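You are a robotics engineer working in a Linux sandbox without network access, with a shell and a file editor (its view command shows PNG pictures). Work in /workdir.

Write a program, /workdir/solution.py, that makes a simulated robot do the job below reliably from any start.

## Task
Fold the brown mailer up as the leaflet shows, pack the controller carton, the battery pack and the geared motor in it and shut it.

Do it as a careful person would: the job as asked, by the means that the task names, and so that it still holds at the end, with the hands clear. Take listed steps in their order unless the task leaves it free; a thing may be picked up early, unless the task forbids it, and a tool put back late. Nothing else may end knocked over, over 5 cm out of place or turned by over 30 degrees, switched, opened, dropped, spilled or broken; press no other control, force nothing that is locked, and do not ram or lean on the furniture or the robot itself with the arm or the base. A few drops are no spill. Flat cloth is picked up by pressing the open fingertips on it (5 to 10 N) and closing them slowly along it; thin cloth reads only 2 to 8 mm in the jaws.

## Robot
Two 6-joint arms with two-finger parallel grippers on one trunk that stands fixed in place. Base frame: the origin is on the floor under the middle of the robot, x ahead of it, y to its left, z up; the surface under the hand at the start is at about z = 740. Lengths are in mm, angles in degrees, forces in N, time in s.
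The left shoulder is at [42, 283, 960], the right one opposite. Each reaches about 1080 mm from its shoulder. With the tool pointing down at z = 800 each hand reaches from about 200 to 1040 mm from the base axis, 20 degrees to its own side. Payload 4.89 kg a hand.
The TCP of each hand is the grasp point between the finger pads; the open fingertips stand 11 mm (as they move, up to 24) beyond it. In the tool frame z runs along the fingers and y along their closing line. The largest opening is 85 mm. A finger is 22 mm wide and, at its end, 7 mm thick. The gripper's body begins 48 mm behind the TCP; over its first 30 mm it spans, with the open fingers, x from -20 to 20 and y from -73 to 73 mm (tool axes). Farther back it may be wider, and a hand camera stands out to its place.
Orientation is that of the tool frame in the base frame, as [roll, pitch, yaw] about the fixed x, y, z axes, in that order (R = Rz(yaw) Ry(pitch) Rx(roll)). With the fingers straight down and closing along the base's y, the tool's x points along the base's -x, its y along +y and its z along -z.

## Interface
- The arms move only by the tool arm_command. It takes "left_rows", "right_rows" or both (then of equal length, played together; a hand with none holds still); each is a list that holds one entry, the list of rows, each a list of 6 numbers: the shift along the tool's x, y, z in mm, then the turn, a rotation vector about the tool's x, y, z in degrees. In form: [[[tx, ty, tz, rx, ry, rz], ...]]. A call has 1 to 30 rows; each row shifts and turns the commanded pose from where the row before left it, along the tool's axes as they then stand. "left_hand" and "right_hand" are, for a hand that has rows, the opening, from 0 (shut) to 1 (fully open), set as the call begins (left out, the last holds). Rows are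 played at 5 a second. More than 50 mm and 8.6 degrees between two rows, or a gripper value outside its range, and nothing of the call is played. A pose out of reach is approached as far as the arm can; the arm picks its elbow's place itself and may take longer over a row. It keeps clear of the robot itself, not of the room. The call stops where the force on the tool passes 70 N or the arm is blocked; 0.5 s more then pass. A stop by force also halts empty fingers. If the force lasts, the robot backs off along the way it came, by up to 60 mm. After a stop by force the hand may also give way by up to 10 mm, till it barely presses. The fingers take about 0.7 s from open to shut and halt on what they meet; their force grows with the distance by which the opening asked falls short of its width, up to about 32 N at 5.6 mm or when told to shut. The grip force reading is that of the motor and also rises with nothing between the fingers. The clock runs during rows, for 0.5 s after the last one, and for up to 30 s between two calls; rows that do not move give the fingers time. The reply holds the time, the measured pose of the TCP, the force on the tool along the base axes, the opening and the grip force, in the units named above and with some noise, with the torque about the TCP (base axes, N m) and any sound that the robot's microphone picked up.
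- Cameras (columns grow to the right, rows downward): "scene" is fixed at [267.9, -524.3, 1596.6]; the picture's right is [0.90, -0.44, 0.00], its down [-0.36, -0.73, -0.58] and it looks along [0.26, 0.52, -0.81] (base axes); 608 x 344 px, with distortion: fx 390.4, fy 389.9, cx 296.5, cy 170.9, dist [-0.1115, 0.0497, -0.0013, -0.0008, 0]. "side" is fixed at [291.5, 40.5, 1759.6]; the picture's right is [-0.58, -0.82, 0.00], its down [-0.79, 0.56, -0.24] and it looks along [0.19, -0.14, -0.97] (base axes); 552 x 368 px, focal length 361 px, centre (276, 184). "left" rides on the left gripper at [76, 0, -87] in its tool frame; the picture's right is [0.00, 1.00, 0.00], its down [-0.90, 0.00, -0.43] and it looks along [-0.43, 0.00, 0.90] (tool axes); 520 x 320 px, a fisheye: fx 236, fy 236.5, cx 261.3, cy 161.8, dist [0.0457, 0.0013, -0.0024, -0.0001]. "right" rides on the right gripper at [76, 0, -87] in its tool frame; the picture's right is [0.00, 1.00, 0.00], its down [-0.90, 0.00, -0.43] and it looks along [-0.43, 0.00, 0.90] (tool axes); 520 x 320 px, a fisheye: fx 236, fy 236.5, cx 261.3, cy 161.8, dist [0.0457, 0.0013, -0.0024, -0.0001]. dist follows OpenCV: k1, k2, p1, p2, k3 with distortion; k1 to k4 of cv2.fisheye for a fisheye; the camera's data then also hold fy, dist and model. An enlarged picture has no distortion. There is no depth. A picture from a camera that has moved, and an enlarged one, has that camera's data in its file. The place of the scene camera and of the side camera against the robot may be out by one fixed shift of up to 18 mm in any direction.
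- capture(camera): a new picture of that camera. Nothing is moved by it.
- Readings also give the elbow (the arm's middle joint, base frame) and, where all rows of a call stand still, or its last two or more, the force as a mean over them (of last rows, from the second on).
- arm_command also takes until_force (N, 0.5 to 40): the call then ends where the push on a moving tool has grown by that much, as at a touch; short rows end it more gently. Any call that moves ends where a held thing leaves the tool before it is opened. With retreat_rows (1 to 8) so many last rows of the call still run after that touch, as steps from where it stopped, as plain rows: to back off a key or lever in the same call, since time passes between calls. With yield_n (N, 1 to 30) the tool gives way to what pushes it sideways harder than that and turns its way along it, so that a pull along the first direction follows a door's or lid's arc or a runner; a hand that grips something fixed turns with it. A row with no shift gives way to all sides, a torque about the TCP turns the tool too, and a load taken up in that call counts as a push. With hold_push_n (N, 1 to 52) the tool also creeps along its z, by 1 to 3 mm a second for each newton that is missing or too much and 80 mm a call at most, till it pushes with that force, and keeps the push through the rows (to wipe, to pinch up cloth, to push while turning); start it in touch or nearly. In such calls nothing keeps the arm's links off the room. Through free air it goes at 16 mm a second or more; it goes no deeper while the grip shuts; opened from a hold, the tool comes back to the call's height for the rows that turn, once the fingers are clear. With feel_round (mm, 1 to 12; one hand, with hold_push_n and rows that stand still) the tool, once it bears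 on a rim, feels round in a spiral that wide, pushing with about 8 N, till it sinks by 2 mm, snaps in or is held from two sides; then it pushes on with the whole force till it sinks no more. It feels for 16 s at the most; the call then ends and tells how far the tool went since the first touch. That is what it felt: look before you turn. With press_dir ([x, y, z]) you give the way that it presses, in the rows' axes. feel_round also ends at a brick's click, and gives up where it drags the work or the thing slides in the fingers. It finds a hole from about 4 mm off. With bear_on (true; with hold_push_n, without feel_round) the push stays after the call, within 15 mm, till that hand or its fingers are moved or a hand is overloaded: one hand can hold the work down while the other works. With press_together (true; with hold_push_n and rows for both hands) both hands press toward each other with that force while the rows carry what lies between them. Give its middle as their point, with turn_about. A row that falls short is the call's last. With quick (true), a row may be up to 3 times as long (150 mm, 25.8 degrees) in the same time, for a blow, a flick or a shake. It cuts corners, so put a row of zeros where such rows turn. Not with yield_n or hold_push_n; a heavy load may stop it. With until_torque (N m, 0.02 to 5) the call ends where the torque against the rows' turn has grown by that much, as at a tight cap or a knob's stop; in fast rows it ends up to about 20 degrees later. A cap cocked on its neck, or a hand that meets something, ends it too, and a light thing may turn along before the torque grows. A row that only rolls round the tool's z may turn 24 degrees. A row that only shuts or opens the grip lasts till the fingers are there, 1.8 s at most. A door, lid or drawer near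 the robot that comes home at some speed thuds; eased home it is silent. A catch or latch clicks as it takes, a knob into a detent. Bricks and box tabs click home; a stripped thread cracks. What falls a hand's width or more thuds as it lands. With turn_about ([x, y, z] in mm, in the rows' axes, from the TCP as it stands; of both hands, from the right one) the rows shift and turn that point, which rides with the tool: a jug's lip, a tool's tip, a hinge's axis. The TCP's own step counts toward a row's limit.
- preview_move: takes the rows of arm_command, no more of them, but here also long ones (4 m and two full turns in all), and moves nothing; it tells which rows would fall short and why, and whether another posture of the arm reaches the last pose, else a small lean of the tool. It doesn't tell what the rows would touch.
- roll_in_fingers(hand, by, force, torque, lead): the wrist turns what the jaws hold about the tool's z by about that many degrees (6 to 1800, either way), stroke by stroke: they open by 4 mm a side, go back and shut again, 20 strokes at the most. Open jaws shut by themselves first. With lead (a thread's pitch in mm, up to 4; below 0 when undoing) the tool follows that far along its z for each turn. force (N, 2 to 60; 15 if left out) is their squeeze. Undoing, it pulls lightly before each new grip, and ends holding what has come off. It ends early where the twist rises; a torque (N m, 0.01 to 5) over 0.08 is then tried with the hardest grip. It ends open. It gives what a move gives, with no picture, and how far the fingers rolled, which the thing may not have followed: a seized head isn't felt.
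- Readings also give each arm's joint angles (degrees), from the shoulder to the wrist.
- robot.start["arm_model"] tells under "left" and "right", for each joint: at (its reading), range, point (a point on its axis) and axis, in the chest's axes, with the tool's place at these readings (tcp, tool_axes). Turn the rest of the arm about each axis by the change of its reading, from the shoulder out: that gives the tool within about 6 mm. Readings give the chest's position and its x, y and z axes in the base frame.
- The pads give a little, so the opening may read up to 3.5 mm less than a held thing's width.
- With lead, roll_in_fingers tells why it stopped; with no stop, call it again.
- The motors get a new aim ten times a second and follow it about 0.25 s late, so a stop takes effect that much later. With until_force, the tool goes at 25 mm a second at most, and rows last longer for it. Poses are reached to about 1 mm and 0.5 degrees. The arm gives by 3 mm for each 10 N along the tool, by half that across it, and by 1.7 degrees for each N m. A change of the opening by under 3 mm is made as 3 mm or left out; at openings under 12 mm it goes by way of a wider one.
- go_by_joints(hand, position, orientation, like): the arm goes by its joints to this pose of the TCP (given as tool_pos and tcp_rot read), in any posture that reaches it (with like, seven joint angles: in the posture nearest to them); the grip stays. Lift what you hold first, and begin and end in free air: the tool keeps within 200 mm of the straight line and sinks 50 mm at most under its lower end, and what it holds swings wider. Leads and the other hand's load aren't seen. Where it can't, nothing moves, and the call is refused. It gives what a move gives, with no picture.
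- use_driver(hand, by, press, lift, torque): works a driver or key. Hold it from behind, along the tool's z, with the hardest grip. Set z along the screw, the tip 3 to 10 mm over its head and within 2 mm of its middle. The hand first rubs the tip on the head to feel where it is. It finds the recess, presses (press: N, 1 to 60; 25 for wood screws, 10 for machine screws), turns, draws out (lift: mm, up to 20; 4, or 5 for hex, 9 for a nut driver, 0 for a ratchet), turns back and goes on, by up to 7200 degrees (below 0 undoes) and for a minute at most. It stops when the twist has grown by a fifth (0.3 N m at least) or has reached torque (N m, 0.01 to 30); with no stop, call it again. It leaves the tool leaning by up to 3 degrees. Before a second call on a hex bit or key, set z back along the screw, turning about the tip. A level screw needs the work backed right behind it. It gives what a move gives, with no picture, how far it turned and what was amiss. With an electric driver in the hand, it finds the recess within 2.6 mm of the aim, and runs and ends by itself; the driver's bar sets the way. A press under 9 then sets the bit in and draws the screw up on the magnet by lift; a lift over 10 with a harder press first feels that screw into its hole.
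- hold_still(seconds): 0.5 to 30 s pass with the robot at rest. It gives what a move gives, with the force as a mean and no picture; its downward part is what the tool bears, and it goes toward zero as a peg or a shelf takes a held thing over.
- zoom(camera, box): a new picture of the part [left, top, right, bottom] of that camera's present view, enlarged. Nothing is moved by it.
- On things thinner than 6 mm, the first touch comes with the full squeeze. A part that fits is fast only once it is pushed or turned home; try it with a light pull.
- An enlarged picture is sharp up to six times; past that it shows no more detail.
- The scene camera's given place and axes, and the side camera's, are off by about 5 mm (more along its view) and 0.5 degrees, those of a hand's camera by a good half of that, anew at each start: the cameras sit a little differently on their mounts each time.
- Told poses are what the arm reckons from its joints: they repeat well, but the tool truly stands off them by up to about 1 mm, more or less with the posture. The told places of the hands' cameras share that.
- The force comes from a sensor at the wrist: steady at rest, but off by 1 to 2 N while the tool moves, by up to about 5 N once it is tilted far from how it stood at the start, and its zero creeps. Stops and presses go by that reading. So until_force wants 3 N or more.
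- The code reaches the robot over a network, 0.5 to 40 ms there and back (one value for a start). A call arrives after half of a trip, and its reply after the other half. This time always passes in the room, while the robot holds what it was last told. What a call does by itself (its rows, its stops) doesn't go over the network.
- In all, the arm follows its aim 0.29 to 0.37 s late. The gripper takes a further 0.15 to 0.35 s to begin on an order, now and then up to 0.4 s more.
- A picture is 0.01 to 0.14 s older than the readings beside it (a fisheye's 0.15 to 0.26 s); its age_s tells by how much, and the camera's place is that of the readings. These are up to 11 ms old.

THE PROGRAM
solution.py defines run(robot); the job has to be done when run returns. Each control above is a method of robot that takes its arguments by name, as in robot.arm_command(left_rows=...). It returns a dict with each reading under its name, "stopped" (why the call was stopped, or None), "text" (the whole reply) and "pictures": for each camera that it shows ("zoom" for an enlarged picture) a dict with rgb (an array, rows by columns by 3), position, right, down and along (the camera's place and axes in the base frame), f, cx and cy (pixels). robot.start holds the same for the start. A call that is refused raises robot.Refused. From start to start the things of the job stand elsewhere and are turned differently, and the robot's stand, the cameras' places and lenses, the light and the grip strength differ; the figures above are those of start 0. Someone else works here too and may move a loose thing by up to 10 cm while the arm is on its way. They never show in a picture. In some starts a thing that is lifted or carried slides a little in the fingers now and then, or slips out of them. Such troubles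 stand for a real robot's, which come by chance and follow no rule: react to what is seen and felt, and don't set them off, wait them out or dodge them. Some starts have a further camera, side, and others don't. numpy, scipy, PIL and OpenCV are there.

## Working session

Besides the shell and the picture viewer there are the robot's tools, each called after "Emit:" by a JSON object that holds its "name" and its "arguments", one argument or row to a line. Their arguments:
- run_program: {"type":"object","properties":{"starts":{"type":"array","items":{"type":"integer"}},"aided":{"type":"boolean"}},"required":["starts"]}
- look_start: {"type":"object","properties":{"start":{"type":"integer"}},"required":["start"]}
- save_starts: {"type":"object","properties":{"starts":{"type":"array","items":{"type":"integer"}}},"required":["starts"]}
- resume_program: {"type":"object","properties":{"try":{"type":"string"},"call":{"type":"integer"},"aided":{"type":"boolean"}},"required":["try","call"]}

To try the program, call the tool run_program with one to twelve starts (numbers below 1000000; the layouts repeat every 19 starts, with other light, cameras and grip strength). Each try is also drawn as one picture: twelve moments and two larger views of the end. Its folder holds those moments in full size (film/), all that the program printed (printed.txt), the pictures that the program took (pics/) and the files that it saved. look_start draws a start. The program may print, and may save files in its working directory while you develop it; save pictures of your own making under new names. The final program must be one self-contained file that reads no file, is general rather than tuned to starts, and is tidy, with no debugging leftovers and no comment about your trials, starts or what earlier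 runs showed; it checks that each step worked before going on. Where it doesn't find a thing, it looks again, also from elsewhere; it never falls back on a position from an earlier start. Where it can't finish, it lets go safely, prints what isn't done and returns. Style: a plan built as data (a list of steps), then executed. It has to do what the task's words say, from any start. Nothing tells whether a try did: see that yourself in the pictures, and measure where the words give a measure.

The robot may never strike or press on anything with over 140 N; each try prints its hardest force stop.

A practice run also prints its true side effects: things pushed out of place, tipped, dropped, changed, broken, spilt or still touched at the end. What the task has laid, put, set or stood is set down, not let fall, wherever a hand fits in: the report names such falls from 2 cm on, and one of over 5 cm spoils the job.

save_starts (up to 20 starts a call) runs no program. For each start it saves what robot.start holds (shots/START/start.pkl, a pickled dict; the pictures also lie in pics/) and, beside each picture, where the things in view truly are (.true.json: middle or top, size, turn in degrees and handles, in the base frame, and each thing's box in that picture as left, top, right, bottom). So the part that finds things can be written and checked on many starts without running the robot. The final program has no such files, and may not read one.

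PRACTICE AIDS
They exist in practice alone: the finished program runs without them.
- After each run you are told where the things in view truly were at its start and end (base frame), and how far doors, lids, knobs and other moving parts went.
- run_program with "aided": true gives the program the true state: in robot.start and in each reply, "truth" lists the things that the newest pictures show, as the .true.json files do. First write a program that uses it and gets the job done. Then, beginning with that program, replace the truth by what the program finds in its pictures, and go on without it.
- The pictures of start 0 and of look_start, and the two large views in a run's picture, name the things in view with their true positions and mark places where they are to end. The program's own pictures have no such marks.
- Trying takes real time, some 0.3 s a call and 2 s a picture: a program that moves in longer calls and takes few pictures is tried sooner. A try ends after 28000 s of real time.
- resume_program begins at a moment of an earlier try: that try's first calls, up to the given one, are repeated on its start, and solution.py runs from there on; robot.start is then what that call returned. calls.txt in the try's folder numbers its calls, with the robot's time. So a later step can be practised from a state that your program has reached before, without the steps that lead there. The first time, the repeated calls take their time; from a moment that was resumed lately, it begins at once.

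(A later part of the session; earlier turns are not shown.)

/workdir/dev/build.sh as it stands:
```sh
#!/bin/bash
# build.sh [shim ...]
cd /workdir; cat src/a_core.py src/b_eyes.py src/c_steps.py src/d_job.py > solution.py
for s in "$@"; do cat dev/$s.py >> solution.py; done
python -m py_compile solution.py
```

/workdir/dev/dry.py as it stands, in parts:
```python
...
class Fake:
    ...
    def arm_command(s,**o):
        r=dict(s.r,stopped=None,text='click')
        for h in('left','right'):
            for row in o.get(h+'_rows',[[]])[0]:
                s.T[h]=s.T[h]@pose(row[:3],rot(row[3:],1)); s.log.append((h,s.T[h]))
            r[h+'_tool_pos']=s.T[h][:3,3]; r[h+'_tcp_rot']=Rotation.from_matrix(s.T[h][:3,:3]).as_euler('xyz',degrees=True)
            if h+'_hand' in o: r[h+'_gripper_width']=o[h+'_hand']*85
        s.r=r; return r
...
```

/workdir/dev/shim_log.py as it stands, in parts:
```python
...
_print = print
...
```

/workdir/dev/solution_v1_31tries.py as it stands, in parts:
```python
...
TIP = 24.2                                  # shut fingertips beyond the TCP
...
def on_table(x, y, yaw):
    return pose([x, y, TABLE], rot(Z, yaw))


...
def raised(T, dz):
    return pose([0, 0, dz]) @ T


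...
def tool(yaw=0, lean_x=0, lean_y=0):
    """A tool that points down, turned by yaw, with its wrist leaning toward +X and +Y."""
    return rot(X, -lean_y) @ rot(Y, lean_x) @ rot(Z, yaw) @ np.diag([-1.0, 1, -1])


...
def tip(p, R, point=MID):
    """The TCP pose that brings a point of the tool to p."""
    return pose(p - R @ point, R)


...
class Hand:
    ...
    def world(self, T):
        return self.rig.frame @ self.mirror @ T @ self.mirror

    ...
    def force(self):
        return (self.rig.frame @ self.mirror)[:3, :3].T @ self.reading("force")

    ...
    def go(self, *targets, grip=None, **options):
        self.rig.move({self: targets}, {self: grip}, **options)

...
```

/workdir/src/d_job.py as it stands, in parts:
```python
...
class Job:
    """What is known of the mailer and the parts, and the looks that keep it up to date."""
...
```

Emit:
{"name": "resume_program", "arguments": {
  "try": "103_start731035",
  "call": 20
}}

```text
start 731035: the program ran to its end; ended at 34 s after 9 calls; force stops 0; side effects: kit mailer is still touched; kit mailer front is still touched; picture: runs/108_start731035/film.png
truly, at the start (base frame, mm): brown mailer middle [399.0, 136.0, 741.0], turned -105.0 degrees; controller carton middle [377.0, -255.0, 749.0], turned 48.0 degrees; brown mailer inside top [403.0, 135.0, 743.0], turned -105.0 degrees; battery pack middle [646.0, 402.0, 749.0], turned 61.0 degrees; geared motor middle [354.0, 442.0, 749.0], turned 58.0 degrees; brown mailer right lid wing middle [549.0, -13.0, 741.0], turned to 0.0 degrees (shut 90.0, open 0.0); brown mailer right back ear middle [457.0, 1.0, 741.0], turned to 0.0 degrees (shut 90.0, open 0.0); brown mailer lid middle [575.0, 90.0, 741.0], turned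 to -0.0 degrees (shut 90.0, open 0.0); brown mailer tuck flap middle [658.0, 69.0, 741.0], turned to -0.0 degrees (shut 90.0, open 0.0); brown mailer back wall middle [488.0, 113.0, 741.0], turned to -0.0 degrees (shut 90.0, open 0.0); brown mailer right outer wall middle [367.0, 14.0, 741.0], turned to -0.0 degrees (shut 90.0, open 0.0); leaflet middle [833.0, 66.0, 873.0], turned -87.0 degrees; brown mailer right wall top middle [358.0, -21.0, 741.0], turned to 0.0 degrees (shut 90.0, open 0.0); brown mailer left inner wall middle [449.0, 327.0, 741.0], turned to 0.0 degrees (shut 90.0, open 0.0); brown mailer left lid wing middle [602.0, 193.0, 741.0], turned to 0.0 degrees (shut 90.0, open 0.0); brown mailer right inner wall middle [350.0, -55.0, 741.0], turned to 0.0 degrees (shut 90.0, open 0.0)
truly, at the end (base frame, mm): brown mailer middle [399.0, 136.0, 741.0], turned -105.0 degrees; controller carton middle [377.0, -255.0, 749.0], turned 48.0 degrees; brown mailer inside top [403.0, 135.0, 743.0], turned -105.0 degrees; battery pack middle [646.0, 402.0, 749.0], turned 61.0 degrees; geared motor middle [354.0, 442.0, 749.0], turned 58.0 degrees; brown mailer front wall middle [311.0, 159.0, 741.0], turned to -0.0 degrees (shut 90.0, open 0.0); brown mailer back wall middle [488.0, 113.0, 741.0], turned to 0.0 degrees (shut 90.0, open 0.0); brown mailer right outer wall middle [368.0, 14.0, 742.0], turned to 0.0 degrees (shut 90.0, open 0.0); brown mailer right back ear middle [457.0, 1.0, 742.0], turned to 0.0 degrees (shut 90.0, open 0.0); brown mailer right front ear middle [283.0, 46.0, 741.0], turned to 0.0 degrees (shut 90.0, open 0.0); brown mailer right wall top middle [359.0, -20.0, 742.0], turned to -0.0 degrees (shut 90.0, open 0.0); brown mailer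 left front ear middle [341.0, 271.0, 742.0], turned to -0.0 degrees (shut 90.0, open 0.0); brown mailer lid middle [575.0, 91.0, 742.0], turned to -0.0 degrees (shut 90.0, open 0.0); brown mailer left back ear middle [516.0, 226.0, 742.0], turned to 0.0 degrees (shut 90.0, open 0.0); brown mailer right lid wing middle [549.0, -12.0, 742.0], turned to -0.0 degrees (shut 90.0, open 0.0); brown mailer left outer wall middle [431.0, 258.0, 742.0], turned to 0.0 degrees (shut 90.0, open 0.0)
truly, parts that move: brown mailer right lid wing turns from 90 (shut) to 0 (open) degrees: 0 at the start, 0 to 0 on the way, -0 at the end; brown mailer right back ear turns from 90 (shut) to 0 (open) degrees: 0 at the start, 0 to 0 on the way, 0 at the end; brown mailer lid turns from 90 (shut) to 0 (open) degrees: -0 at the start, -0 to -0 on the way, -0 at the end; brown mailer tuck flap turns from 90 (shut) to 0 (open) degrees: -0 at the start, -0 to -0 on the way, -0 at the end; brown mailer back wall turns from 90 (shut) to 0 (open) degrees: -0 at the start, -0 to -0 on the way, 0 at the end; brown mailer right outer wall turns from 90 (shut) to 0 (open) degrees: -0 at the start, -0 to -0 on the way, 0 at the end; brown mailer right wall top turns from 90 (shut) to 0 (open) degrees: 0 at the start, 0 to 0 on the way, -0 at the end; brown mailer left inner wall turns from 90 (shut) to 0 (open) degrees: 0 at the start, 0 to 0 on the way, 0 at the end
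0 [259.4, 145.2, 764.5] [-1.4, 1.3, 3.2] [0.05, -0.06, 0.01] [2.0, -8.5, 37.1] None
1 [261.2, 144.6, 764.5] [-0.6, -0.1, 3.0] [0.06, 0.03, 0.0] [1.9, -8.4, 37.1] None
2 [262.3, 144.5, 764.3] [-0.8, -0.2, 2.7] [0.06, 0.01, 0.01] [2.3, -8.3, 36.8] None
3 [262.5, 144.3, 764.3] [-1.4, 1.4, 3.4] [0.11, 0.04, 0.02] [2.2, -8.3, 36.9] None
4 [262.6, 144.3, 764.4] [-3.4, -0.6, 3.6] [0.05, 0.06, 0.0] [2.2, -8.4, 36.8] None
5 [262.8, 144.3, 764.4] [-5.4, 0.6, 4.5] [0.08, 0.09, 0.01] [2.4, -8.1, 36.8] None
6 [262.9, 144.4, 764.4] [-7.4, 2.1, 5.6] [0.09, 0.13, 0.01] [2.4, -8.1, 36.8] None
7 [263.0, 144.4, 764.4] [-11.0, 0.6, 6.1] [0.14, 0.2, 0.0] [2.6, -8.1, 36.7] None
8 [263.1, 144.4, 764.4] [-14.0, 3.0, 10.1] [0.09, 0.23, 0.02] [2.7, -8.1, 36.6] None
```

```bash
cd /workdir; cat > dev/x.py <<'EOF'


def run(robot):
    np.set_printoptions(precision=2)
    step = tool(-4, 2).T @ X
    def push(rows, tag):
        r = robot.arm_command(left_rows=[[[*(step * d), 0, 0, 0] for d in rows]])
        _print(tag, r["left_tool_pos"], r["left_force"], r["right_force"], r["stopped"])
        return r["stopped"]
    for k in range(8):
        for tag, rows in (("2mm", [2] * 3), ("1.5mm", [1.5] * 4), ("1mm", [1] * 6)):
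            if push(rows, tag): return
            robot.arm_command(left_rows=[[[*(step * -3), 0, 0, 0]] * 2])
EOF
dev/build.sh shim_log shim_at x
```

```text
(no output)
```

Emit:
{"name": "resume_program", "arguments": {
  "try": "103_start731035",
  "call": 20
}}

```text
start 731035: the program ran to its end; ended at 27 s after 1 calls; force stops 1, the hardest at 70 N; side effects: kit mailer is still touched; picture: runs/109_start731035/film.png
truly, at the start (base frame, mm): brown mailer middle [399.0, 136.0, 741.0], turned -105.0 degrees; controller carton middle [377.0, -255.0, 749.0], turned 48.0 degrees; brown mailer inside top [403.0, 135.0, 743.0], turned -105.0 degrees; battery pack middle [646.0, 402.0, 749.0], turned 61.0 degrees; geared motor middle [354.0, 442.0, 749.0], turned 58.0 degrees; brown mailer right lid wing middle [549.0, -13.0, 741.0], turned to 0.0 degrees (shut 90.0, open 0.0); brown mailer right back ear middle [457.0, 1.0, 741.0], turned to 0.0 degrees (shut 90.0, open 0.0); brown mailer lid middle [575.0, 90.0, 741.0], turned to -0.0 degrees (shut 90.0, open 0.0); brown mailer tuck flap middle [658.0, 69.0, 741.0], turned to -0.0 degrees (shut 90.0, open 0.0); brown mailer back wall middle [488.0, 113.0, 741.0], turned to -0.0 degrees (shut 90.0, open 0.0); brown mailer right outer wall middle [367.0, 14.0, 741.0], turned to -0.0 degrees (shut 90.0, open 0.0); leaflet middle [833.0, 66.0, 873.0], turned -87.0 degrees; brown mailer right wall top middle [358.0, -21.0, 741.0], turned to 0.0 degrees (shut 90.0, open 0.0); brown mailer left inner wall middle [449.0, 327.0, 741.0], turned to 0.0 degrees (shut 90.0, open 0.0); brown mailer left lid wing middle [602.0, 193.0, 741.0], turned to 0.0 degrees (shut 90.0, open 0.0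); brown mailer right inner wall middle [350.0, -55.0, 741.0], turned to 0.0 degrees (shut 90.0, open 0.0)
truly, at the end (base frame, mm): brown mailer middle [399.0, 136.0, 741.0], turned -105.0 degrees; controller carton middle [377.0, -255.0, 749.0], turned 48.0 degrees; brown mailer inside top [403.0, 135.0, 743.0], turned -105.0 degrees; battery pack middle [646.0, 402.0, 749.0], turned 61.0 degrees; geared motor middle [354.0, 442.0, 749.0], turned 58.0 degrees; brown mailer front wall middle [311.0, 159.0, 742.0], turned to 0.0 degrees (shut 90.0, open 0.0); brown mailer back wall middle [488.0, 113.0, 741.0], turned to 0.0 degrees (shut 90.0, open 0.0); brown mailer right outer wall middle [368.0, 14.0, 742.0], turned to 0.0 degrees (shut 90.0, open 0.0); brown mailer right back ear middle [457.0, 1.0, 742.0], turned to 0.0 degrees (shut 90.0, open 0.0); brown mailer right front ear middle [283.0, 46.0, 742.0], turned to 0.0 degrees (shut 90.0, open 0.0); brown mailer right wall top middle [359.0, -20.0, 742.0], turned to -0.0 degrees (shut 90.0, open 0.0); brown mailer left front ear middle [341.0, 271.0, 742.0], turned to -0.0 degrees (shut 90.0, open 0.0); brown mailer lid middle [575.0, 91.0, 742.0], turned to 0.0 degrees (shut 90.0, open 0.0); brown mailer left back ear middle [516.0, 226.0, 742.0], turned to 0.0 degrees (shut 90.0, open 0.0); brown mailer right lid wing middle [549.0, -12.0, 741.0], turned to -0.0 degrees (shut 90.0, open 0.0); brown mailer left outer wall middle [431.0, 258.0, 742.0], turned to 0.0 degrees (shut 90.0, open 0.0)
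truly, parts that move: brown mailer right lid wing turns from 90 (shut) to 0 (open) degrees: 0 at the start, 0 to 0 on the way, -0 at the end; brown mailer right back ear turns from 90 (shut) to 0 (open) degrees: 0 at the start, 0 to 0 on the way, 0 at the end; brown mailer lid turns from 90 (shut) to 0 (open) degrees: -0 at the start, -0 to -0 on the way, 0 at the end; brown mailer tuck flap turns from 90 (shut) to 0 (open) degrees: -0 at the start, -0 to -0 on the way, -0 at the end; brown mailer back wall turns from 90 (shut) to 0 (open) degrees: -0 at the start, -0 to -0 on the way, 0 at the end; brown mailer right outer wall turns from 90 (shut) to 0 (open) degrees: -0 at the start, -0 to -0 on the way, 0 at the end; brown mailer right wall top turns from 90 (shut) to 0 (open) degrees: 0 at the start, 0 to 0 on the way, -0 at the end; brown mailer left inner wall turns from 90 (shut) to 0 (open) degrees: 0 at the start, 0 to 0 on the way, 0 at the end
2mm [262.1, 144.5, 764.4] [-0.2, -0.3, 2.4] [0.6, -2.2, 2.8] stopped in row 3 (left hand): the force on the tool passed its limit at 70 N (the readings are from after the stop); the commanded pose is now the measured one
```

```bash
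cd /workdir; cat > dev/x.py <<'EOF'


def run(robot):
    np.set_printoptions(precision=1)
    job = Job(robot); rig = job.rig; rig.frame = on_table(400, 136.4, -14.6)
    hand, holder = rig.hands["left"], rig.hands["right"]
    rng = np.random.default_rng(1)
    def on_floor(z, y=30, x=35):
        return tip((x, y, z), tool(-90, 0, 35), (11, 0, TIP))
    def press():
        holder.go(on_floor(8), mm=10); holder.go(on_floor(-14), on_floor(-14, x=32), mm=4)
    press()
    tally = {}
    for k in range(14):
        dr, dz, dy = rng.uniform(-1, 1), rng.uniform(-0.5, 0.5), rng.uniform(-2, 2)
        for name, z, mm, lean in (("now", -1, 2, 2), ("slow", -1, 1, 2), ("high", 0.3, 2, 2)):
            def at(r, z): return tip((-59 - r, -28 + dy, z), tool(-4, lean), (-11, 0, TIP))
            hand.go(at(70.5 + dr, 6), mm=10); hand.go(at(68.5 + dr, z + dz), mm=4)
            try:
                hand.go(at(62.5 + dr, z + dz), mm=mm); hand.go(at(59.5 + dr, z + dz), mm=mm); out = "%.0f" % hand.force[0]
            except Trouble:
                out = "STOP"; hand.go(at(70.5, 6), mm=10); press()
            hand.go(at(68.5, z + dz + 0.5), mm=5)
            tally.setdefault(name, []).append(out)
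    for name, v in tally.items(): _print(name, " ".join(v))
EOF
dev/build.sh shim_log shim_at x
```

```text
(no output)
```

Emit:
{"name": "resume_program", "arguments": {
  "try": "103_start731035",
  "call": 20
}}

```text
start 731035: the program crashed; ended at 29 s after 2 calls; force stops 1, the hardest at 73 N; side effects: kit mailer is still touched; picture: runs/110_start731035/film.png
truly, at the start (base frame, mm): brown mailer middle [399.0, 136.0, 741.0], turned -105.0 degrees; controller carton middle [377.0, -255.0, 749.0], turned 48.0 degrees; brown mailer inside top [403.0, 135.0, 743.0], turned -105.0 degrees; battery pack middle [646.0, 402.0, 749.0], turned 61.0 degrees; geared motor middle [354.0, 442.0, 749.0], turned 58.0 degrees; brown mailer right lid wing middle [549.0, -13.0, 741.0], turned to 0.0 degrees (shut 90.0, open 0.0); brown mailer right back ear middle [457.0, 1.0, 741.0], turned to 0.0 degrees (shut 90.0, open 0.0); brown mailer lid middle [575.0, 90.0, 741.0], turned to -0.0 degrees (shut 90.0, open 0.0); brown mailer tuck flap middle [658.0, 69.0, 741.0], turned to -0.0 degrees (shut 90.0, open 0.0); brown mailer back wall middle [488.0, 113.0, 741.0], turned to -0.0 degrees (shut 90.0, open 0.0); brown mailer right outer wall middle [367.0, 14.0, 741.0], turned to -0.0 degrees (shut 90.0, open 0.0); leaflet middle [833.0, 66.0, 873.0], turned -87.0 degrees; brown mailer right wall top middle [358.0, -21.0, 741.0], turned to 0.0 degrees (shut 90.0, open 0.0); brown mailer left inner wall middle [449.0, 327.0, 741.0], turned to 0.0 degrees (shut 90.0, open 0.0); brown mailer left lid wing middle [602.0, 193.0, 741.0], turned to 0.0 degrees (shut 90.0, open 0.0); brown mailer right inner wall middle [350.0, -55.0, 741.0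], turned to 0.0 degrees (shut 90.0, open 0.0)
truly, at the end (base frame, mm): brown mailer middle [400.0, 137.0, 741.0], turned -105.0 degrees; controller carton middle [377.0, -255.0, 749.0], turned 48.0 degrees; brown mailer inside top [403.0, 136.0, 743.0], turned -105.0 degrees; battery pack middle [646.0, 402.0, 749.0], turned 61.0 degrees; geared motor middle [354.0, 442.0, 749.0], turned 58.0 degrees; brown mailer front wall middle [311.0, 160.0, 742.0], turned to 0.0 degrees (shut 90.0, open 0.0); brown mailer back wall middle [488.0, 114.0, 741.0], turned to 0.0 degrees (shut 90.0, open 0.0); brown mailer right outer wall middle [368.0, 15.0, 742.0], turned to 0.1 degrees (shut 90.0, open 0.0); brown mailer right back ear middle [458.0, 1.0, 742.0], turned to 0.1 degrees (shut 90.0, open 0.0); brown mailer right front ear middle [283.0, 47.0, 742.0], turned to 0.0 degrees (shut 90.0, open 0.0); brown mailer right wall top middle [359.0, -20.0, 742.0], turned to -0.0 degrees (shut 90.0, open 0.0); brown mailer left front ear middle [342.0, 272.0, 742.0], turned to -0.0 degrees (shut 90.0, open 0.0); brown mailer lid middle [575.0, 91.0, 742.0], turned to -0.0 degrees (shut 90.0, open 0.0); brown mailer left back ear middle [516.0, 226.0, 742.0], turned to 0.0 degrees (shut 90.0, open 0.0); brown mailer right lid wing middle [549.0, -12.0, 742.0], turned to -0.0 degrees (shut 90.0, open 0.0); brown mailer left outer wall middle [431.0, 259.0, 741.0], turned to 0.0 degrees (shut 90.0, open 0.0)
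truly, parts that move: brown mailer right lid wing turns from 90 (shut) to 0 (open) degrees: 0 at the start, 0 to 0 on the way, -0 at the end; brown mailer right back ear turns from 90 (shut) to 0 (open) degrees: 0 at the start, 0 to 0.1 on the way, 0.1 at the end; brown mailer lid turns from 90 (shut) to 0 (open) degrees: -0 at the start, -0 to -0 on the way, -0 at the end; brown mailer tuck flap turns from 90 (shut) to 0 (open) degrees: -0 at the start, -0 to -0 on the way, -0 at the end; brown mailer back wall turns from 90 (shut) to 0 (open) degrees: -0 at the start, -0 to -0 on the way, 0 at the end; brown mailer right outer wall turns from 90 (shut) to 0 (open) degrees: -0 at the start, -0 to 0.1 on the way, 0.1 at the end; brown mailer right wall top turns from 90 (shut) to 0 (open) degrees: 0 at the start, 0 to 0 on the way, -0 at the end; brown mailer left inner wall turns from 90 (shut) to 0 (open) degrees: 0 at the start, 0 to 0 on the way, 0 at the end
Traceback (most recent call last):
  File "solution.py", line 1481, in run
    press()
    ~~~~~^^
  File "solution.py", line 1480, in press
    holder.go(on_floor(8), mm=10); holder.go(on_floor(-14), on_floor(-14, x=32), mm=4)
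                                   ~~~~~~~~~^^^^^^^^^^^^^^^^^^^^^^^^^^^^^^^^^^^^^^^^^^
  File "solution.py", line 165, in go
    self.rig.move({self: targets}, {self: grip}, **options)
    ~~~~~~~~~~~~~^^^^^^^^^^^^^^^^^^^^^^^^^^^^^^^^^^^^^^^^^^
  File "solution.py", line 203, in move
    expect("left the tool" in why and not carrying and interruptions < 6, why)
    ~~~~~~^^^^^^^^^^^^^^^^^^^^^^^^^^^^^^^^^^^^^^^^^^^^^^^^^^^^^^^^^^^^^^^^^^^^
  File "solution.py", line 29, in expect
    raise Trouble(complaint)
<run_path>.Trouble: stopped in row 7 (right hand): the force on the tool passed its limit at 73 N (the readings are from after the stop); the commanded pose is now the measured one
```

```bash
cd /workdir; python - <<'EOF'
from dev.ed import *
sub('dev/x.py', "    press()\n    tally", "    holder.aim = holder.world(on_floor(-14, x=32)); hand.aim = raised(hand.aim, -1)\n    tally")
EOF
dev/build.sh shim_log shim_at x
```

```text
(no output)
```

Emit:
{"name": "resume_program", "arguments": {
  "try": "103_start731035",
  "call": 20
}}

```text
start 731035: the program ran to its end; ended at 266 s after 211 calls; force stops 0; side effects: kit mailer is still touched; picture: runs/111_start731035/film.png
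truly, at the start (base frame, mm): brown mailer middle [399.0, 136.0, 741.0], turned -105.0 degrees; controller carton middle [377.0, -255.0, 749.0], turned 48.0 degrees; brown mailer inside top [403.0, 135.0, 743.0], turned -105.0 degrees; battery pack middle [646.0, 402.0, 749.0], turned 61.0 degrees; geared motor middle [354.0, 442.0, 749.0], turned 58.0 degrees; brown mailer right lid wing middle [549.0, -13.0, 741.0], turned to 0.0 degrees (shut 90.0, open 0.0); brown mailer right back ear middle [457.0, 1.0, 741.0], turned to 0.0 degrees (shut 90.0, open 0.0); brown mailer lid middle [575.0, 90.0, 741.0], turned to -0.0 degrees (shut 90.0, open 0.0); brown mailer tuck flap middle [658.0, 69.0, 741.0], turned to -0.0 degrees (shut 90.0, open 0.0); brown mailer back wall middle [488.0, 113.0, 741.0], turned to -0.0 degrees (shut 90.0, open 0.0); brown mailer right outer wall middle [367.0, 14.0, 741.0], turned to -0.0 degrees (shut 90.0, open 0.0); leaflet middle [833.0, 66.0, 873.0], turned -87.0 degrees; brown mailer right wall top middle [358.0, -21.0, 741.0], turned to 0.0 degrees (shut 90.0, open 0.0); brown mailer left inner wall middle [449.0, 327.0, 741.0], turned to 0.0 degrees (shut 90.0, open 0.0); brown mailer left lid wing middle [602.0, 193.0, 741.0], turned to 0.0 degrees (shut 90.0, open 0.0); brown mailer right inner wall middle [350.0, -55.0, 741.0], turned to 0.0 degrees (shut 90.0, open 0.0)
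truly, at the end (base frame, mm): brown mailer middle [401.0, 137.0, 741.0], turned -105.0 degrees; controller carton middle [377.0, -255.0, 749.0], turned 48.0 degrees; brown mailer inside top [404.0, 136.0, 743.0], turned -105.0 degrees; battery pack middle [646.0, 402.0, 749.0], turned 61.0 degrees; geared motor middle [354.0, 442.0, 749.0], turned 58.0 degrees; brown mailer front wall middle [312.0, 161.0, 742.0], turned to 0.1 degrees (shut 90.0, open 0.0); brown mailer back wall middle [489.0, 114.0, 741.0], turned to 0.0 degrees (shut 90.0, open 0.0); brown mailer right outer wall middle [368.0, 15.0, 742.0], turned to 0.1 degrees (shut 90.0, open 0.0); brown mailer right back ear middle [458.0, 2.0, 742.0], turned to 0.1 degrees (shut 90.0, open 0.0); brown mailer right front ear middle [284.0, 48.0, 742.0], turned to 0.0 degrees (shut 90.0, open 0.0); brown mailer right wall top middle [359.0, -19.0, 742.0], turned to -0.0 degrees (shut 90.0, open 0.0); brown mailer left front ear middle [343.0, 273.0, 742.0], turned to -0.0 degrees (shut 90.0, open 0.0); brown mailer lid middle [576.0, 91.0, 742.0], turned to -0.0 degrees (shut 90.0, open 0.0); brown mailer left back ear middle [517.0, 227.0, 742.0], turned to 0.0 degrees (shut 90.0, open 0.0); brown mailer right lid wing middle [549.0, -12.0, 742.0], turned to 0.0 degrees (shut 90.0, open 0.0); brown mailer left outer wall middle [433.0, 259.0, 742.0], turned to 0.0 degrees (shut 90.0, open 0.0)
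truly, parts that move: brown mailer right lid wing turns from 90 (shut) to 0 (open) degrees: 0 at the start, 0 to 0 on the way, 0 at the end; brown mailer right back ear turns from 90 (shut) to 0 (open) degrees: 0 at the start, 0 to 0.1 on the way, 0.1 at the end; brown mailer lid turns from 90 (shut) to 0 (open) degrees: -0 at the start, -0 to -0 on the way, -0 at the end; brown mailer tuck flap turns from 90 (shut) to 0 (open) degrees: -0 at the start, -0 to -0 on the way, -0 at the end; brown mailer back wall turns from 90 (shut) to 0 (open) degrees: -0 at the start, -0 to -0 on the way, 0 at the end; brown mailer right outer wall turns from 90 (shut) to 0 (open) degrees: -0 at the start, -0 to 0.1 on the way, 0.1 at the end; brown mailer right wall top turns from 90 (shut) to 0 (open) degrees: 0 at the start, 0 to 0 on the way, -0 at the end; brown mailer left inner wall turns from 90 (shut) to 0 (open) degrees: 0 at the start, 0 to 0 on the way, 0 at the end
now -16 -14 -13 -18 -15 -15 -15 -16 -11 -16 -16 -13 -16 -15
slow -14 -14 -14 -19 -16 -16 -17 -16 -14 -17 -16 -13 -20 -16
high -13 -13 -13 -19 -15 -15 -16 -15 -13 -15 -15 -12 -15 -15
```

```bash
cd /workdir; dev/build.sh; cmp solution.py dev/solution_v4.py && echo "identical to v4"; grep -nE "open\(|pickle|truth|import " solution.py
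```

```text
identical to v4
7:import math
8:import re
9:from collections import namedtuple
10:from contextlib import suppress
12:import cv2
13:import numpy as np
14:from scipy.spatial.transform import Rotation
674:def has_sprung_open(job, hand):
789:    if has_sprung_open(job, hand):
833:    if has_sprung_open(job, hand):
```

Emit:
{"name": "run_program", "arguments": {
  "starts": [731036,731037,731038,731039,731040,731041,731042,731043,731044,731045,731046,731047]
}}

```text
start 731036: the program ran to its end; ended at 701 s after 411 calls; force stops 0; side effects: none; picture: runs/112_start731036/film.png
truly, at the start (base frame, mm): brown mailer middle [424.0, 11.0, 741.0], turned -113.0 degrees; controller carton middle [644.0, -244.0, 749.0], turned -69.0 degrees; brown mailer inside top [427.0, 9.0, 743.0], turned -113.0 degrees; battery pack middle [317.0, 243.0, 749.0], turned 3.0 degrees; geared motor middle [670.0, 229.0, 749.0], turned -97.0 degrees; brown mailer right lid wing middle [549.0, -159.0, 741.0], turned to 0.0 degrees (shut 90.0, open 0.0); brown mailer left inner wall middle [502.0, 192.0, 741.0], turned to 0.0 degrees (shut 90.0, open 0.0); brown mailer left wall top middle [488.0, 160.0, 741.0], turned to 0.0 degrees (shut 90.0, open 0.0); brown mailer right back ear middle [461.0, -132.0, 741.0], turned to 0.0 degrees (shut 90.0, open 0.0); brown mailer left outer wall middle [474.0, 127.0, 741.0], turned to -0.0 degrees (shut 90.0, open 0.0); brown mailer lid middle [590.0, -61.0, 741.0], turned to -0.0 degrees (shut 90.0, open 0.0); brown mailer back wall middle [508.0, -25.0, 741.0], turned to -0.0 degrees (shut 90.0, open 0.0); brown mailer left front ear middle [387.0, 153.0, 741.0], turned to -0.0 degrees (shut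 90.0, open 0.0); brown mailer left back ear middle [553.0, 82.0, 741.0], turned to 0.0 degrees (shut 90.0, open 0.0); brown mailer tuck flap middle [670.0, -95.0, 741.0], turned to -0.0 degrees (shut 90.0, open 0.0); brown mailer right outer wall middle [374.0, -105.0, 741.0], turned to -0.0 degrees (shut 90.0, open 0.0)
truly, at the end (base frame, mm): brown mailer middle [447.0, 7.0, 741.0], turned -95.0 degrees; controller carton middle [447.0, -42.0, 752.0], turned -7.0 degrees; brown mailer inside top [451.0, 6.0, 743.0], turned -95.0 degrees; battery pack middle [457.0, 60.0, 752.0], turned -5.0 degrees; geared motor middle [453.0, 12.0, 752.0], turned 175.0 degrees; brown mailer right wall top middle [438.0, -83.0, 806.0], turned to 93.3 degrees (shut 90.0, open 0.0); brown mailer left wall top middle [455.0, 97.0, 806.0], turned to 92.0 degrees (shut 90.0, open 0.0); brown mailer right lid wing middle [440.0, -75.0, 780.0], turned to 89.1 degrees (shut 90.0, open 0.0); brown mailer left lid wing middle [455.0, 89.0, 780.0], turned to 89.1 degrees (shut 90.0, open 0.0); brown mailer right outer wall middle [438.0, -86.0, 774.0], turned to 89.6 degrees (shut 90.0, open 0.0); brown mailer left outer wall middle [456.0, 100.0, 774.0], turned to 89.6 degrees (shut 90.0, open 0.0); brown mailer right inner wall middle [439.0, -79.0, 774.0], turned to 86.0 degrees (shut 90.0, open 0.0); brown mailer right back ear middle [470.0, -86.0, 772.0], turned to 89.5 degrees (shut 90.0, open 0.0); brown mailer left inner wall middle [455.0, 93.0, 774.0], turned to 87.4 degrees (shut 90.0, open 0.0); brown mailer left front ear middle [423.0, 100.0, 773.0], turned to 89.5 degrees (shut 90.0, open 0.0); brown mailer right front ear middle [406.0, -80.0, 773.0], turned to 89.5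 degrees (shut 90.0, open 0.0)
truly, parts that move: brown mailer right lid wing turns from 90 (shut) to 0 (open) degrees: 0 at the start, -0.2 to 152.9 on the way, 89.1 at the end; brown mailer left inner wall turns from 90 (shut) to 0 (open) degrees: 0 at the start, 0 to 109.8 on the way, 87.4 at the end; brown mailer left wall top turns from 90 (shut) to 0 (open) degrees: 0 at the start, 0 to 98.4 on the way, 92 at the end; brown mailer right back ear turns from 90 (shut) to 0 (open) degrees: 0 at the start, -1.3 to 148.1 on the way, 89.5 at the end; brown mailer left outer wall turns from 90 (shut) to 0 (open) degrees: -0 at the start, -0.2 to 90.4 on the way, 89.6 at the end; brown mailer lid turns from 90 (shut) to 0 (open) degrees: -0 at the start, -54.5 to 91.3 on the way, 91.2 at the end; brown mailer back wall turns from 90 (shut) to 0 (open) degrees: -0 at the start, -0.2 to 135.9 on the way, 91.1 at the end; brown mailer left front ear turns from 90 (shut) to 0 (open) degrees: -0 at the start, -5.6 to 150.6 on the way, 89.5 at the end
The mailer is packed and shut.

start 731037: the program ran to its end; ended at 768 s after 441 calls; force stops 3, the hardest at 70 N; side effects: none; picture: runs/112_start731037/film.png
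truly, at the start (base frame, mm): brown mailer middle [372.0, -113.0, 741.0], turned -114.0 degrees; controller carton middle [408.0, -372.0, 749.0], turned 76.0 degrees; brown mailer inside top [376.0, -115.0, 743.0], turned -114.0 degrees; battery pack middle [298.0, 217.0, 749.0], turned -87.0 degrees; geared motor middle [463.0, 233.0, 749.0], turned 22.0 degrees; brown mailer right lid wing middle [494.0, -285.0, 741.0], turned to 0.0 degrees (shut 90.0, open 0.0); brown mailer tuck flap middle [616.0, -224.0, 741.0], turned to -0.0 degrees (shut 90.0, open 0.0); brown mailer lid middle [538.0, -188.0, 741.0], turned to -0.0 degrees (shut 90.0, open 0.0); brown mailer right back ear middle [407.0, -256.0, 741.0], turned to 0.0 degrees (shut 90.0, open 0.0); brown mailer left inner wall middle [454.0, 66.0, 741.0], turned to 0.0 degrees (shut 90.0, open 0.0); brown mailer left wall top middle [439.0, 34.0, 741.0], turned to 0.0 degrees (shut 90.0, open 0.0); leaflet middle [787.0, -83.0, 873.0], turned -88.0 degrees; brown mailer back wall middle [456.0, -151.0, 741.0], turned to -0.0 degrees (shut 90.0, open 0.0); brown mailer left back ear middle [503.0, -45.0, 741.0], turned to 0.0 degrees (shut 90.0, open 0.0); brown mailer left outer wall middle [425.0, 2.0, 741.0], turned to -0.0 degrees (shut 90.0, open 0.0); brown mailer left lid wing middle [582.0, -92.0, 741.0], turned to 0.0 degrees (shut 90.0, open 0.0)
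truly, at the end (base frame, mm): brown mailer middle [445.0, -77.0, 741.0], turned -92.0 degrees; controller carton middle [446.0, -124.0, 752.0], turned -3.0 degrees; brown mailer inside top [449.0, -77.0, 743.0], turned -92.0 degrees; battery pack middle [449.0, -22.0, 752.0], turned 0.0 degrees; geared motor middle [449.0, -68.0, 752.0], turned -2.0 degrees; brown mailer right wall top middle [442.0, -167.0, 806.0], turned to 93.1 degrees (shut 90.0, open 0.0); brown mailer left wall top middle [448.0, 13.0, 806.0], turned to 92.3 degrees (shut 90.0, open 0.0); brown mailer right lid wing middle [443.0, -159.0, 780.0], turned to 89.1 degrees (shut 90.0, open 0.0); brown mailer left lid wing middle [448.0, 5.0, 780.0], turned to 89.1 degrees (shut 90.0, open 0.0); brown mailer right outer wall middle [442.0, -170.0, 774.0], turned to 89.6 degrees (shut 90.0, open 0.0); brown mailer right inner wall middle [442.0, -163.0, 774.0], turned to 86.2 degrees (shut 90.0, open 0.0); brown mailer left outer wall middle [448.0, 17.0, 774.0], turned to 89.6 degrees (shut 90.0, open 0.0); brown mailer right back ear middle [474.0, -168.0, 772.0], turned to 89.5 degrees (shut 90.0, open 0.0); brown mailer left inner wall middle [448.0, 9.0, 774.0], turned to 87.0 degrees (shut 90.0, open 0.0); brown mailer right front ear middle [409.0, -166.0, 773.0], turned to 89.5 degrees (shut 90.0, open 0.0); brown mailer left front ear middle [415.0, 14.0, 773.0], turned to 89.5 degrees (shut 90.0, open 0.0)
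truly, parts that move: brown mailer right lid wing turns from 90 (shut) to 0 (open) degrees: 0 at the start, 0 to 151.7 on the way, 89.1 at the end; brown mailer tuck flap turns from 90 (shut) to 0 (open) degrees: -0 at the start, -31.9 to 112.2 on the way, 88.2 at the end; brown mailer lid turns from 90 (shut) to 0 (open) degrees: -0 at the start, -54.9 to 91.4 on the way, 91.4 at the end; brown mailer right back ear turns from 90 (shut) to 0 (open) degrees: 0 at the start, -1.1 to 147.8 on the way, 89.5 at the end; brown mailer left inner wall turns from 90 (shut) to 0 (open) degrees: 0 at the start, -0.1 to 109.1 on the way, 87 at the end; brown mailer left wall top turns from 90 (shut) to 0 (open) degrees: 0 at the start, -0.1 to 98.7 on the way, 92.3 at the end; brown mailer back wall turns from 90 (shut) to 0 (open) degrees: -0 at the start, -0.2 to 136.8 on the way, 90.9 at the end; brown mailer left back ear turns from 90 (shut) to 0 (open) degrees: 0 at the start, -3.1 to 150.2 on the way, 89.5 at the end
fold the front wall up: stopped in row 3 (left hand): the force on the tool passed its limit at 70 N (the readings are from after the stop); the commanded pose is now the measured one
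fold the front wall up: the front wall stands at 6 degrees
fold the front wall up: stopped in row 3 (left hand): the force on the tool passed its limit at 70 N (the readings are from after the stop); the commanded pose is now the measured one
fold the front wall up: the front wall stands at 19 degrees
fold the front wall up: stopped in row 10 (left hand): the force on the tool passed its limit at 70 N (the readings are from after the stop); the commanded pose is now the measured one
fold the front wall up: the front wall stands at 23 degrees
The mailer is packed and shut.

start 731038: the program ran to its end; ended at 765 s after 458 calls; force stops 0; side effects: none; picture: runs/112_start731038/film.png
truly, at the start (base frame, mm): brown mailer middle [378.0, -56.0, 741.0], turned -69.0 degrees; controller carton middle [379.0, -414.0, 749.0], turned 74.0 degrees; brown mailer inside top [381.0, -55.0, 743.0], turned -69.0 degrees; battery pack middle [477.0, 333.0, 749.0], turned -98.0 degrees; geared motor middle [493.0, 209.0, 749.0], turned -83.0 degrees; leaflet middle [834.0, -61.0, 873.0], turned -95.0 degrees; brown mailer right lid wing middle [586.0, -90.0, 741.0], turned to 0.0 degrees (shut 90.0, open 0.0); brown mailer right back ear middle [503.0, -132.0, 741.0], turned to 0.0 degrees (shut 90.0, open 0.0); brown mailer left lid wing middle [509.0, 108.0, 741.0], turned to 0.0 degrees (shut 90.0, open 0.0); brown mailer right inner wall middle [448.0, -240.0, 741.0], turned to 0.0 degrees (shut 90.0, open 0.0); brown mailer right wall top middle [436.0, -207.0, 741.0], turned to 0.0 degrees (shut 90.0, open 0.0); brown mailer left back ear middle [420.0, 85.0, 741.0], turned to 0.0 degrees (shut 90.0, open 0.0); brown mailer right outer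 wall middle [423.0, -174.0, 741.0], turned to -0.0 degrees (shut 90.0, open 0.0); brown mailer tuck flap middle [627.0, 40.0, 741.0], turned to -0.0 degrees (shut 90.0, open 0.0); brown mailer lid middle [547.0, 9.0, 741.0], turned to -0.0 degrees (shut 90.0, open 0.0); brown mailer left inner wall middle [307.0, 128.0, 741.0], turned to 0.0 degrees (shut 90.0, open 0.0)
truly, at the end (base frame, mm): brown mailer middle [442.0, -55.0, 741.0], turned -93.0 degrees; controller carton middle [443.0, -103.0, 752.0], turned -4.0 degrees; brown mailer inside top [446.0, -56.0, 743.0], turned -93.0 degrees; battery pack middle [448.0, -2.0, 752.0], turned 178.0 degrees; geared motor middle [444.0, -49.0, 752.0], turned -3.0 degrees; brown mailer right wall top middle [438.0, -145.0, 806.0], turned to 93.2 degrees (shut 90.0, open 0.0); brown mailer left wall top middle [447.0, 35.0, 806.0], turned to 92.5 degrees (shut 90.0, open 0.0); brown mailer right lid wing middle [439.0, -138.0, 780.0], turned to 89.1 degrees (shut 90.0, open 0.0); brown mailer left lid wing middle [447.0, 27.0, 780.0], turned to 89.1 degrees (shut 90.0, open 0.0); brown mailer right outer wall middle [437.0, -149.0, 774.0], turned to 89.6 degrees (shut 90.0, open 0.0); brown mailer right inner wall middle [438.0, -142.0, 774.0], turned to 86.1 degrees (shut 90.0, open 0.0); brown mailer left outer wall middle [447.0, 38.0, 774.0], turned to 89.6 degrees (shut 90.0, open 0.0); brown mailer right back ear middle [470.0, -147.0, 772.0], turned to 89.5 degrees (shut 90.0, open 0.0); brown mailer left inner wall middle [447.0, 31.0, 774.0], turned to 86.9 degrees (shut 90.0, open 0.0); brown mailer left front ear middle [414.0, 36.0, 773.0], turned to 89.5 degrees (shut 90.0, open 0.0); brown mailer right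 front ear middle [405.0, -144.0, 773.0], turned to 89.5 degrees (shut 90.0, open 0.0)
truly, parts that move: brown mailer right lid wing turns from 90 (shut) to 0 (open) degrees: 0 at the start, 0 to 153.8 on the way, 89.1 at the end; brown mailer right back ear turns from 90 (shut) to 0 (open) degrees: 0 at the start, -1.4 to 147.6 on the way, 89.5 at the end; brown mailer left lid wing turns from 90 (shut) to 0 (open) degrees: 0 at the start, -0.7 to 152.8 on the way, 89.1 at the end; brown mailer right inner wall turns from 90 (shut) to 0 (open) degrees: 0 at the start, 0 to 108.8 on the way, 86.1 at the end; brown mailer right wall top turns from 90 (shut) to 0 (open) degrees: 0 at the start, 0 to 99.6 on the way, 93.2 at the end; brown mailer left back ear turns from 90 (shut) to 0 (open) degrees: 0 at the start, -1.4 to 148.6 on the way, 89.5 at the end; brown mailer right outer wall turns from 90 (shut) to 0 (open) degrees: -0 at the start, -0.2 to 90.4 on the way, 89.6 at the end; brown mailer tuck flap turns from 90 (shut) to 0 (open) degrees: -0 at the start, -32.7 to 112.7 on the way, 88.3 at the end
crease the left side: the left outer wall stands at 1 degrees
pack the battery pack: stopped in row 7 (left hand): the held thing left the tool; the commanded pose is now the measured one
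pack the geared motor: stopped in row 4 (left hand): the held thing left the tool; the commanded pose is now the measured one
The mailer is packed and shut.

start 731039: the program ran to its end; ended at 705 s after 411 calls; force stops 0; side effects: none; picture: runs/112_start731039/film.png
truly, at the start (base frame, mm): brown mailer middle [481.0, 49.0, 741.0], turned -126.0 degrees; controller carton middle [640.0, -241.0, 749.0], turned -90.0 degrees; brown mailer inside top [484.0, 47.0, 743.0], turned -126.0 degrees; battery pack middle [524.0, 345.0, 749.0], turned 177.0 degrees; geared motor middle [618.0, 357.0, 749.0], turned 171.0 degrees; brown mailer left inner wall middle [596.0, 209.0, 741.0], turned to 0.0 degrees (shut 90.0, open 0.0); brown mailer lid middle [628.0, -57.0, 741.0], turned to -0.0 degrees (shut 90.0, open 0.0); brown mailer left front ear middle [476.0, 196.0, 741.0], turned to -0.0 degrees (shut 90.0, open 0.0); brown mailer right lid wing middle [566.0, -143.0, 741.0], turned to 0.0 degrees (shut 90.0, open 0.0); brown mailer left wall top middle [576.0, 180.0, 741.0], turned to 0.0 degrees (shut 90.0, open 0.0); brown mailer back wall middle [555.0, -4.0, 741.0], turned to -0.0 degrees (shut 90.0, open 0.0); brown mailer tuck flap middle [697.0, -108.0, 741.0], turned to -0.0 degrees (shut 90.0, open 0.0); brown mailer right back ear middle [485.0, -98.0, 741.0], turned to 0.0 degrees (shut 90.0, open 0.0); brown mailer left outer wall middle [555.0, 151.0, 741.0], turned to -0.0 degrees (shut 90.0, open 0.0); brown mailer left lid wing middle [690.0, 28.0, 741.0], turned to 0.0 degrees (shut 90.0, open 0.0); brown mailer left back ear middle [622.0, 91.0, 741.0], turned to 0.0 degrees (shut 90.0, open 0.0)
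truly, at the end (base frame, mm): brown mailer middle [448.0, 39.0, 741.0], turned -92.0 degrees; controller carton middle [446.0, -9.0, 752.0], turned -4.0 degrees; brown mailer inside top [452.0, 39.0, 743.0], turned -92.0 degrees; battery pack middle [452.0, 92.0, 752.0], turned 179.0 degrees; geared motor middle [449.0, 45.0, 752.0], turned 178.0 degrees; brown mailer right wall top middle [445.0, -51.0, 806.0], turned to 93.3 degrees (shut 90.0, open 0.0); brown mailer left wall top middle [452.0, 129.0, 806.0], turned to 91.6 degrees (shut 90.0, open 0.0); brown mailer right lid wing middle [446.0, -43.0, 780.0], turned to 89.1 degrees (shut 90.0, open 0.0); brown mailer left lid wing middle [453.0, 121.0, 780.0], turned to 89.1 degrees (shut 90.0, open 0.0); brown mailer right outer wall middle [445.0, -55.0, 774.0], turned to 89.6 degrees (shut 90.0, open 0.0); brown mailer left outer wall middle [452.0, 132.0, 774.0], turned to 89.6 degrees (shut 90.0, open 0.0); brown mailer right inner wall middle [445.0, -47.0, 774.0], turned to 86.1 degrees (shut 90.0, open 0.0); brown mailer left inner wall middle [452.0, 125.0, 774.0], turned to 87.8 degrees (shut 90.0, open 0.0); brown mailer right back ear middle [477.0, -52.0, 772.0], turned to 89.5 degrees (shut 90.0, open 0.0); brown mailer right front ear middle [412.0, -50.0, 773.0], turned to 89.5 degrees (shut 90.0, open 0.0); brown mailer left front ear middle [419.0, 130.0, 773.0], turned to 89.5 degrees (shut 90.0, open 0.0)
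truly, parts that move: brown mailer left inner wall turns from 90 (shut) to 0 (open) degrees: 0 at the start, 0 to 109.2 on the way, 87.8 at the end; brown mailer lid turns from 90 (shut) to 0 (open) degrees: -0 at the start, -53.8 to 91.4 on the way, 91.4 at the end; brown mailer left front ear turns from 90 (shut) to 0 (open) degrees: -0 at the start, -5.1 to 147.9 on the way, 89.5 at the end; brown mailer right lid wing turns from 90 (shut) to 0 (open) degrees: 0 at the start, -0.3 to 153.2 on the way, 89.1 at the end; brown mailer left wall top turns from 90 (shut) to 0 (open) degrees: 0 at the start, 0 to 98.4 on the way, 91.6 at the end; brown mailer back wall turns from 90 (shut) to 0 (open) degrees: -0 at the start, -0.2 to 136.3 on the way, 90.9 at the end; brown mailer tuck flap turns from 90 (shut) to 0 (open) degrees: -0 at the start, -32.5 to 110.3 on the way, 88.2 at the end; brown mailer right back ear turns from 90 (shut) to 0 (open) degrees: 0 at the start, -1.2 to 147.6 on the way, 89.5 at the end
The mailer is packed and shut.

start 731040: the program ran to its end; ended at 697 s after 407 calls; force stops 0; side effects: none; picture: runs/112_start731040/film.png
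truly, at the start (base frame, mm): brown mailer middle [401.0, -99.0, 741.0], turned -88.0 degrees; controller carton middle [532.0, -337.0, 749.0], turned 23.0 degrees; brown mailer inside top [405.0, -99.0, 743.0], turned -88.0 degrees; battery pack middle [644.0, 273.0, 749.0], turned 14.0 degrees; geared motor middle [453.0, 297.0, 749.0], turned 12.0 degrees; leaflet middle [833.0, -112.0, 873.0], turned -94.0 degrees; brown mailer right lid wing middle [587.0, -198.0, 741.0], turned to 0.0 degrees (shut 90.0, open 0.0); brown mailer tuck flap middle [669.0, -89.0, 741.0], turned to -0.0 degrees (shut 90.0, open 0.0); brown mailer lid middle [583.0, -92.0, 741.0], turned to -0.0 degrees (shut 90.0, open 0.0); brown mailer right back ear middle [496.0, -212.0, 741.0], turned to 0.0 degrees (shut 90.0, open 0.0); brown mailer back wall middle [493.0, -95.0, 741.0], turned to -0.0 degrees (shut 90.0, open 0.0); brown mailer left lid wing middle [579.0, 14.0, 741.0], turned to 0.0 degrees (shut 90.0, open 0.0); brown mailer right wall top middle [407.0, -260.0, 741.0], turned to 0.0 degrees (shut 90.0, open 0.0); brown mailer right inner wall middle [409.0, -296.0, 741.0], turned to 0.0 degrees (shut 90.0, open 0.0); brown mailer right outer wall middle [406.0, -225.0, 741.0], turned to -0.0 degrees (shut 90.0, open 0.0); brown mailer left back ear middle [487.0, 21.0, 741.0], turned to 0.0 degrees (shut 90.0, open 0.0)
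truly, at the end (base frame, mm): brown mailer middle [446.0, -76.0, 741.0], turned -90.0 degrees; controller carton middle [446.0, -124.0, 752.0], turned -1.0 degrees; brown mailer inside top [450.0, -76.0, 743.0], turned -90.0 degrees; battery pack middle [449.0, -22.0, 752.0], turned 1.0 degrees; geared motor middle [448.0, -70.0, 752.0], turned 0.0 degrees; brown mailer right wall top middle [446.0, -166.0, 806.0], turned to 93.3 degrees (shut 90.0, open 0.0); brown mailer left wall top middle [447.0, 14.0, 806.0], turned to 91.7 degrees (shut 90.0, open 0.0); brown mailer right lid wing middle [447.0, -158.0, 780.0], turned to 89.5 degrees (shut 90.0, open 0.0); brown mailer left lid wing middle [448.0, 6.0, 780.0], turned to 89.1 degrees (shut 90.0, open 0.0); brown mailer right outer wall middle [446.0, -169.0, 774.0], turned to 89.6 degrees (shut 90.0, open 0.0); brown mailer right inner wall middle [446.0, -162.0, 774.0], turned to 86.1 degrees (shut 90.0, open 0.0); brown mailer left outer wall middle [447.0, 18.0, 774.0], turned to 89.6 degrees (shut 90.0, open 0.0); brown mailer right front ear middle [413.0, -166.0, 773.0], turned to 89.5 degrees (shut 90.0, open 0.0); brown mailer left inner wall middle [447.0, 10.0, 774.0], turned to 87.7 degrees (shut 90.0, open 0.0); brown mailer right back ear middle [478.0, -166.0, 772.0], turned to 89.5 degrees (shut 90.0, open 0.0); brown mailer left front ear middle [414.0, 14.0, 773.0], turned to 89.5 degrees (shut 90.0, open 0.0)
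truly, parts that move: brown mailer right lid wing turns from 90 (shut) to 0 (open) degrees: 0 at the start, 0 to 154.9 on the way, 89.5 at the end; brown mailer tuck flap turns from 90 (shut) to 0 (open) degrees: -0 at the start, -32.3 to 112.5 on the way, 88.8 at the end; brown mailer lid turns from 90 (shut) to 0 (open) degrees: -0 at the start, -54.9 to 90.9 on the way, 90.9 at the end; brown mailer right back ear turns from 90 (shut) to 0 (open) degrees: 0 at the start, -1.2 to 149.2 on the way, 89.5 at the end; brown mailer back wall turns from 90 (shut) to 0 (open) degrees: -0 at the start, -0.2 to 136.1 on the way, 91.1 at the end; brown mailer left lid wing turns from 90 (shut) to 0 (open) degrees: 0 at the start, -0.1 to 150.8 on the way, 89.1 at the end; brown mailer right wall top turns from 90 (shut) to 0 (open) degrees: 0 at the start, 0 to 99.6 on the way, 93.3 at the end; brown mailer right inner wall turns from 90 (shut) to 0 (open) degrees: 0 at the start, 0 to 108.3 on the way, 86.1 at the end
The mailer is packed and shut.

start 731041: the program ran to its end; ended at 671 s after 411 calls; force stops 0; side effects: none; picture: runs/112_start731041/film.png
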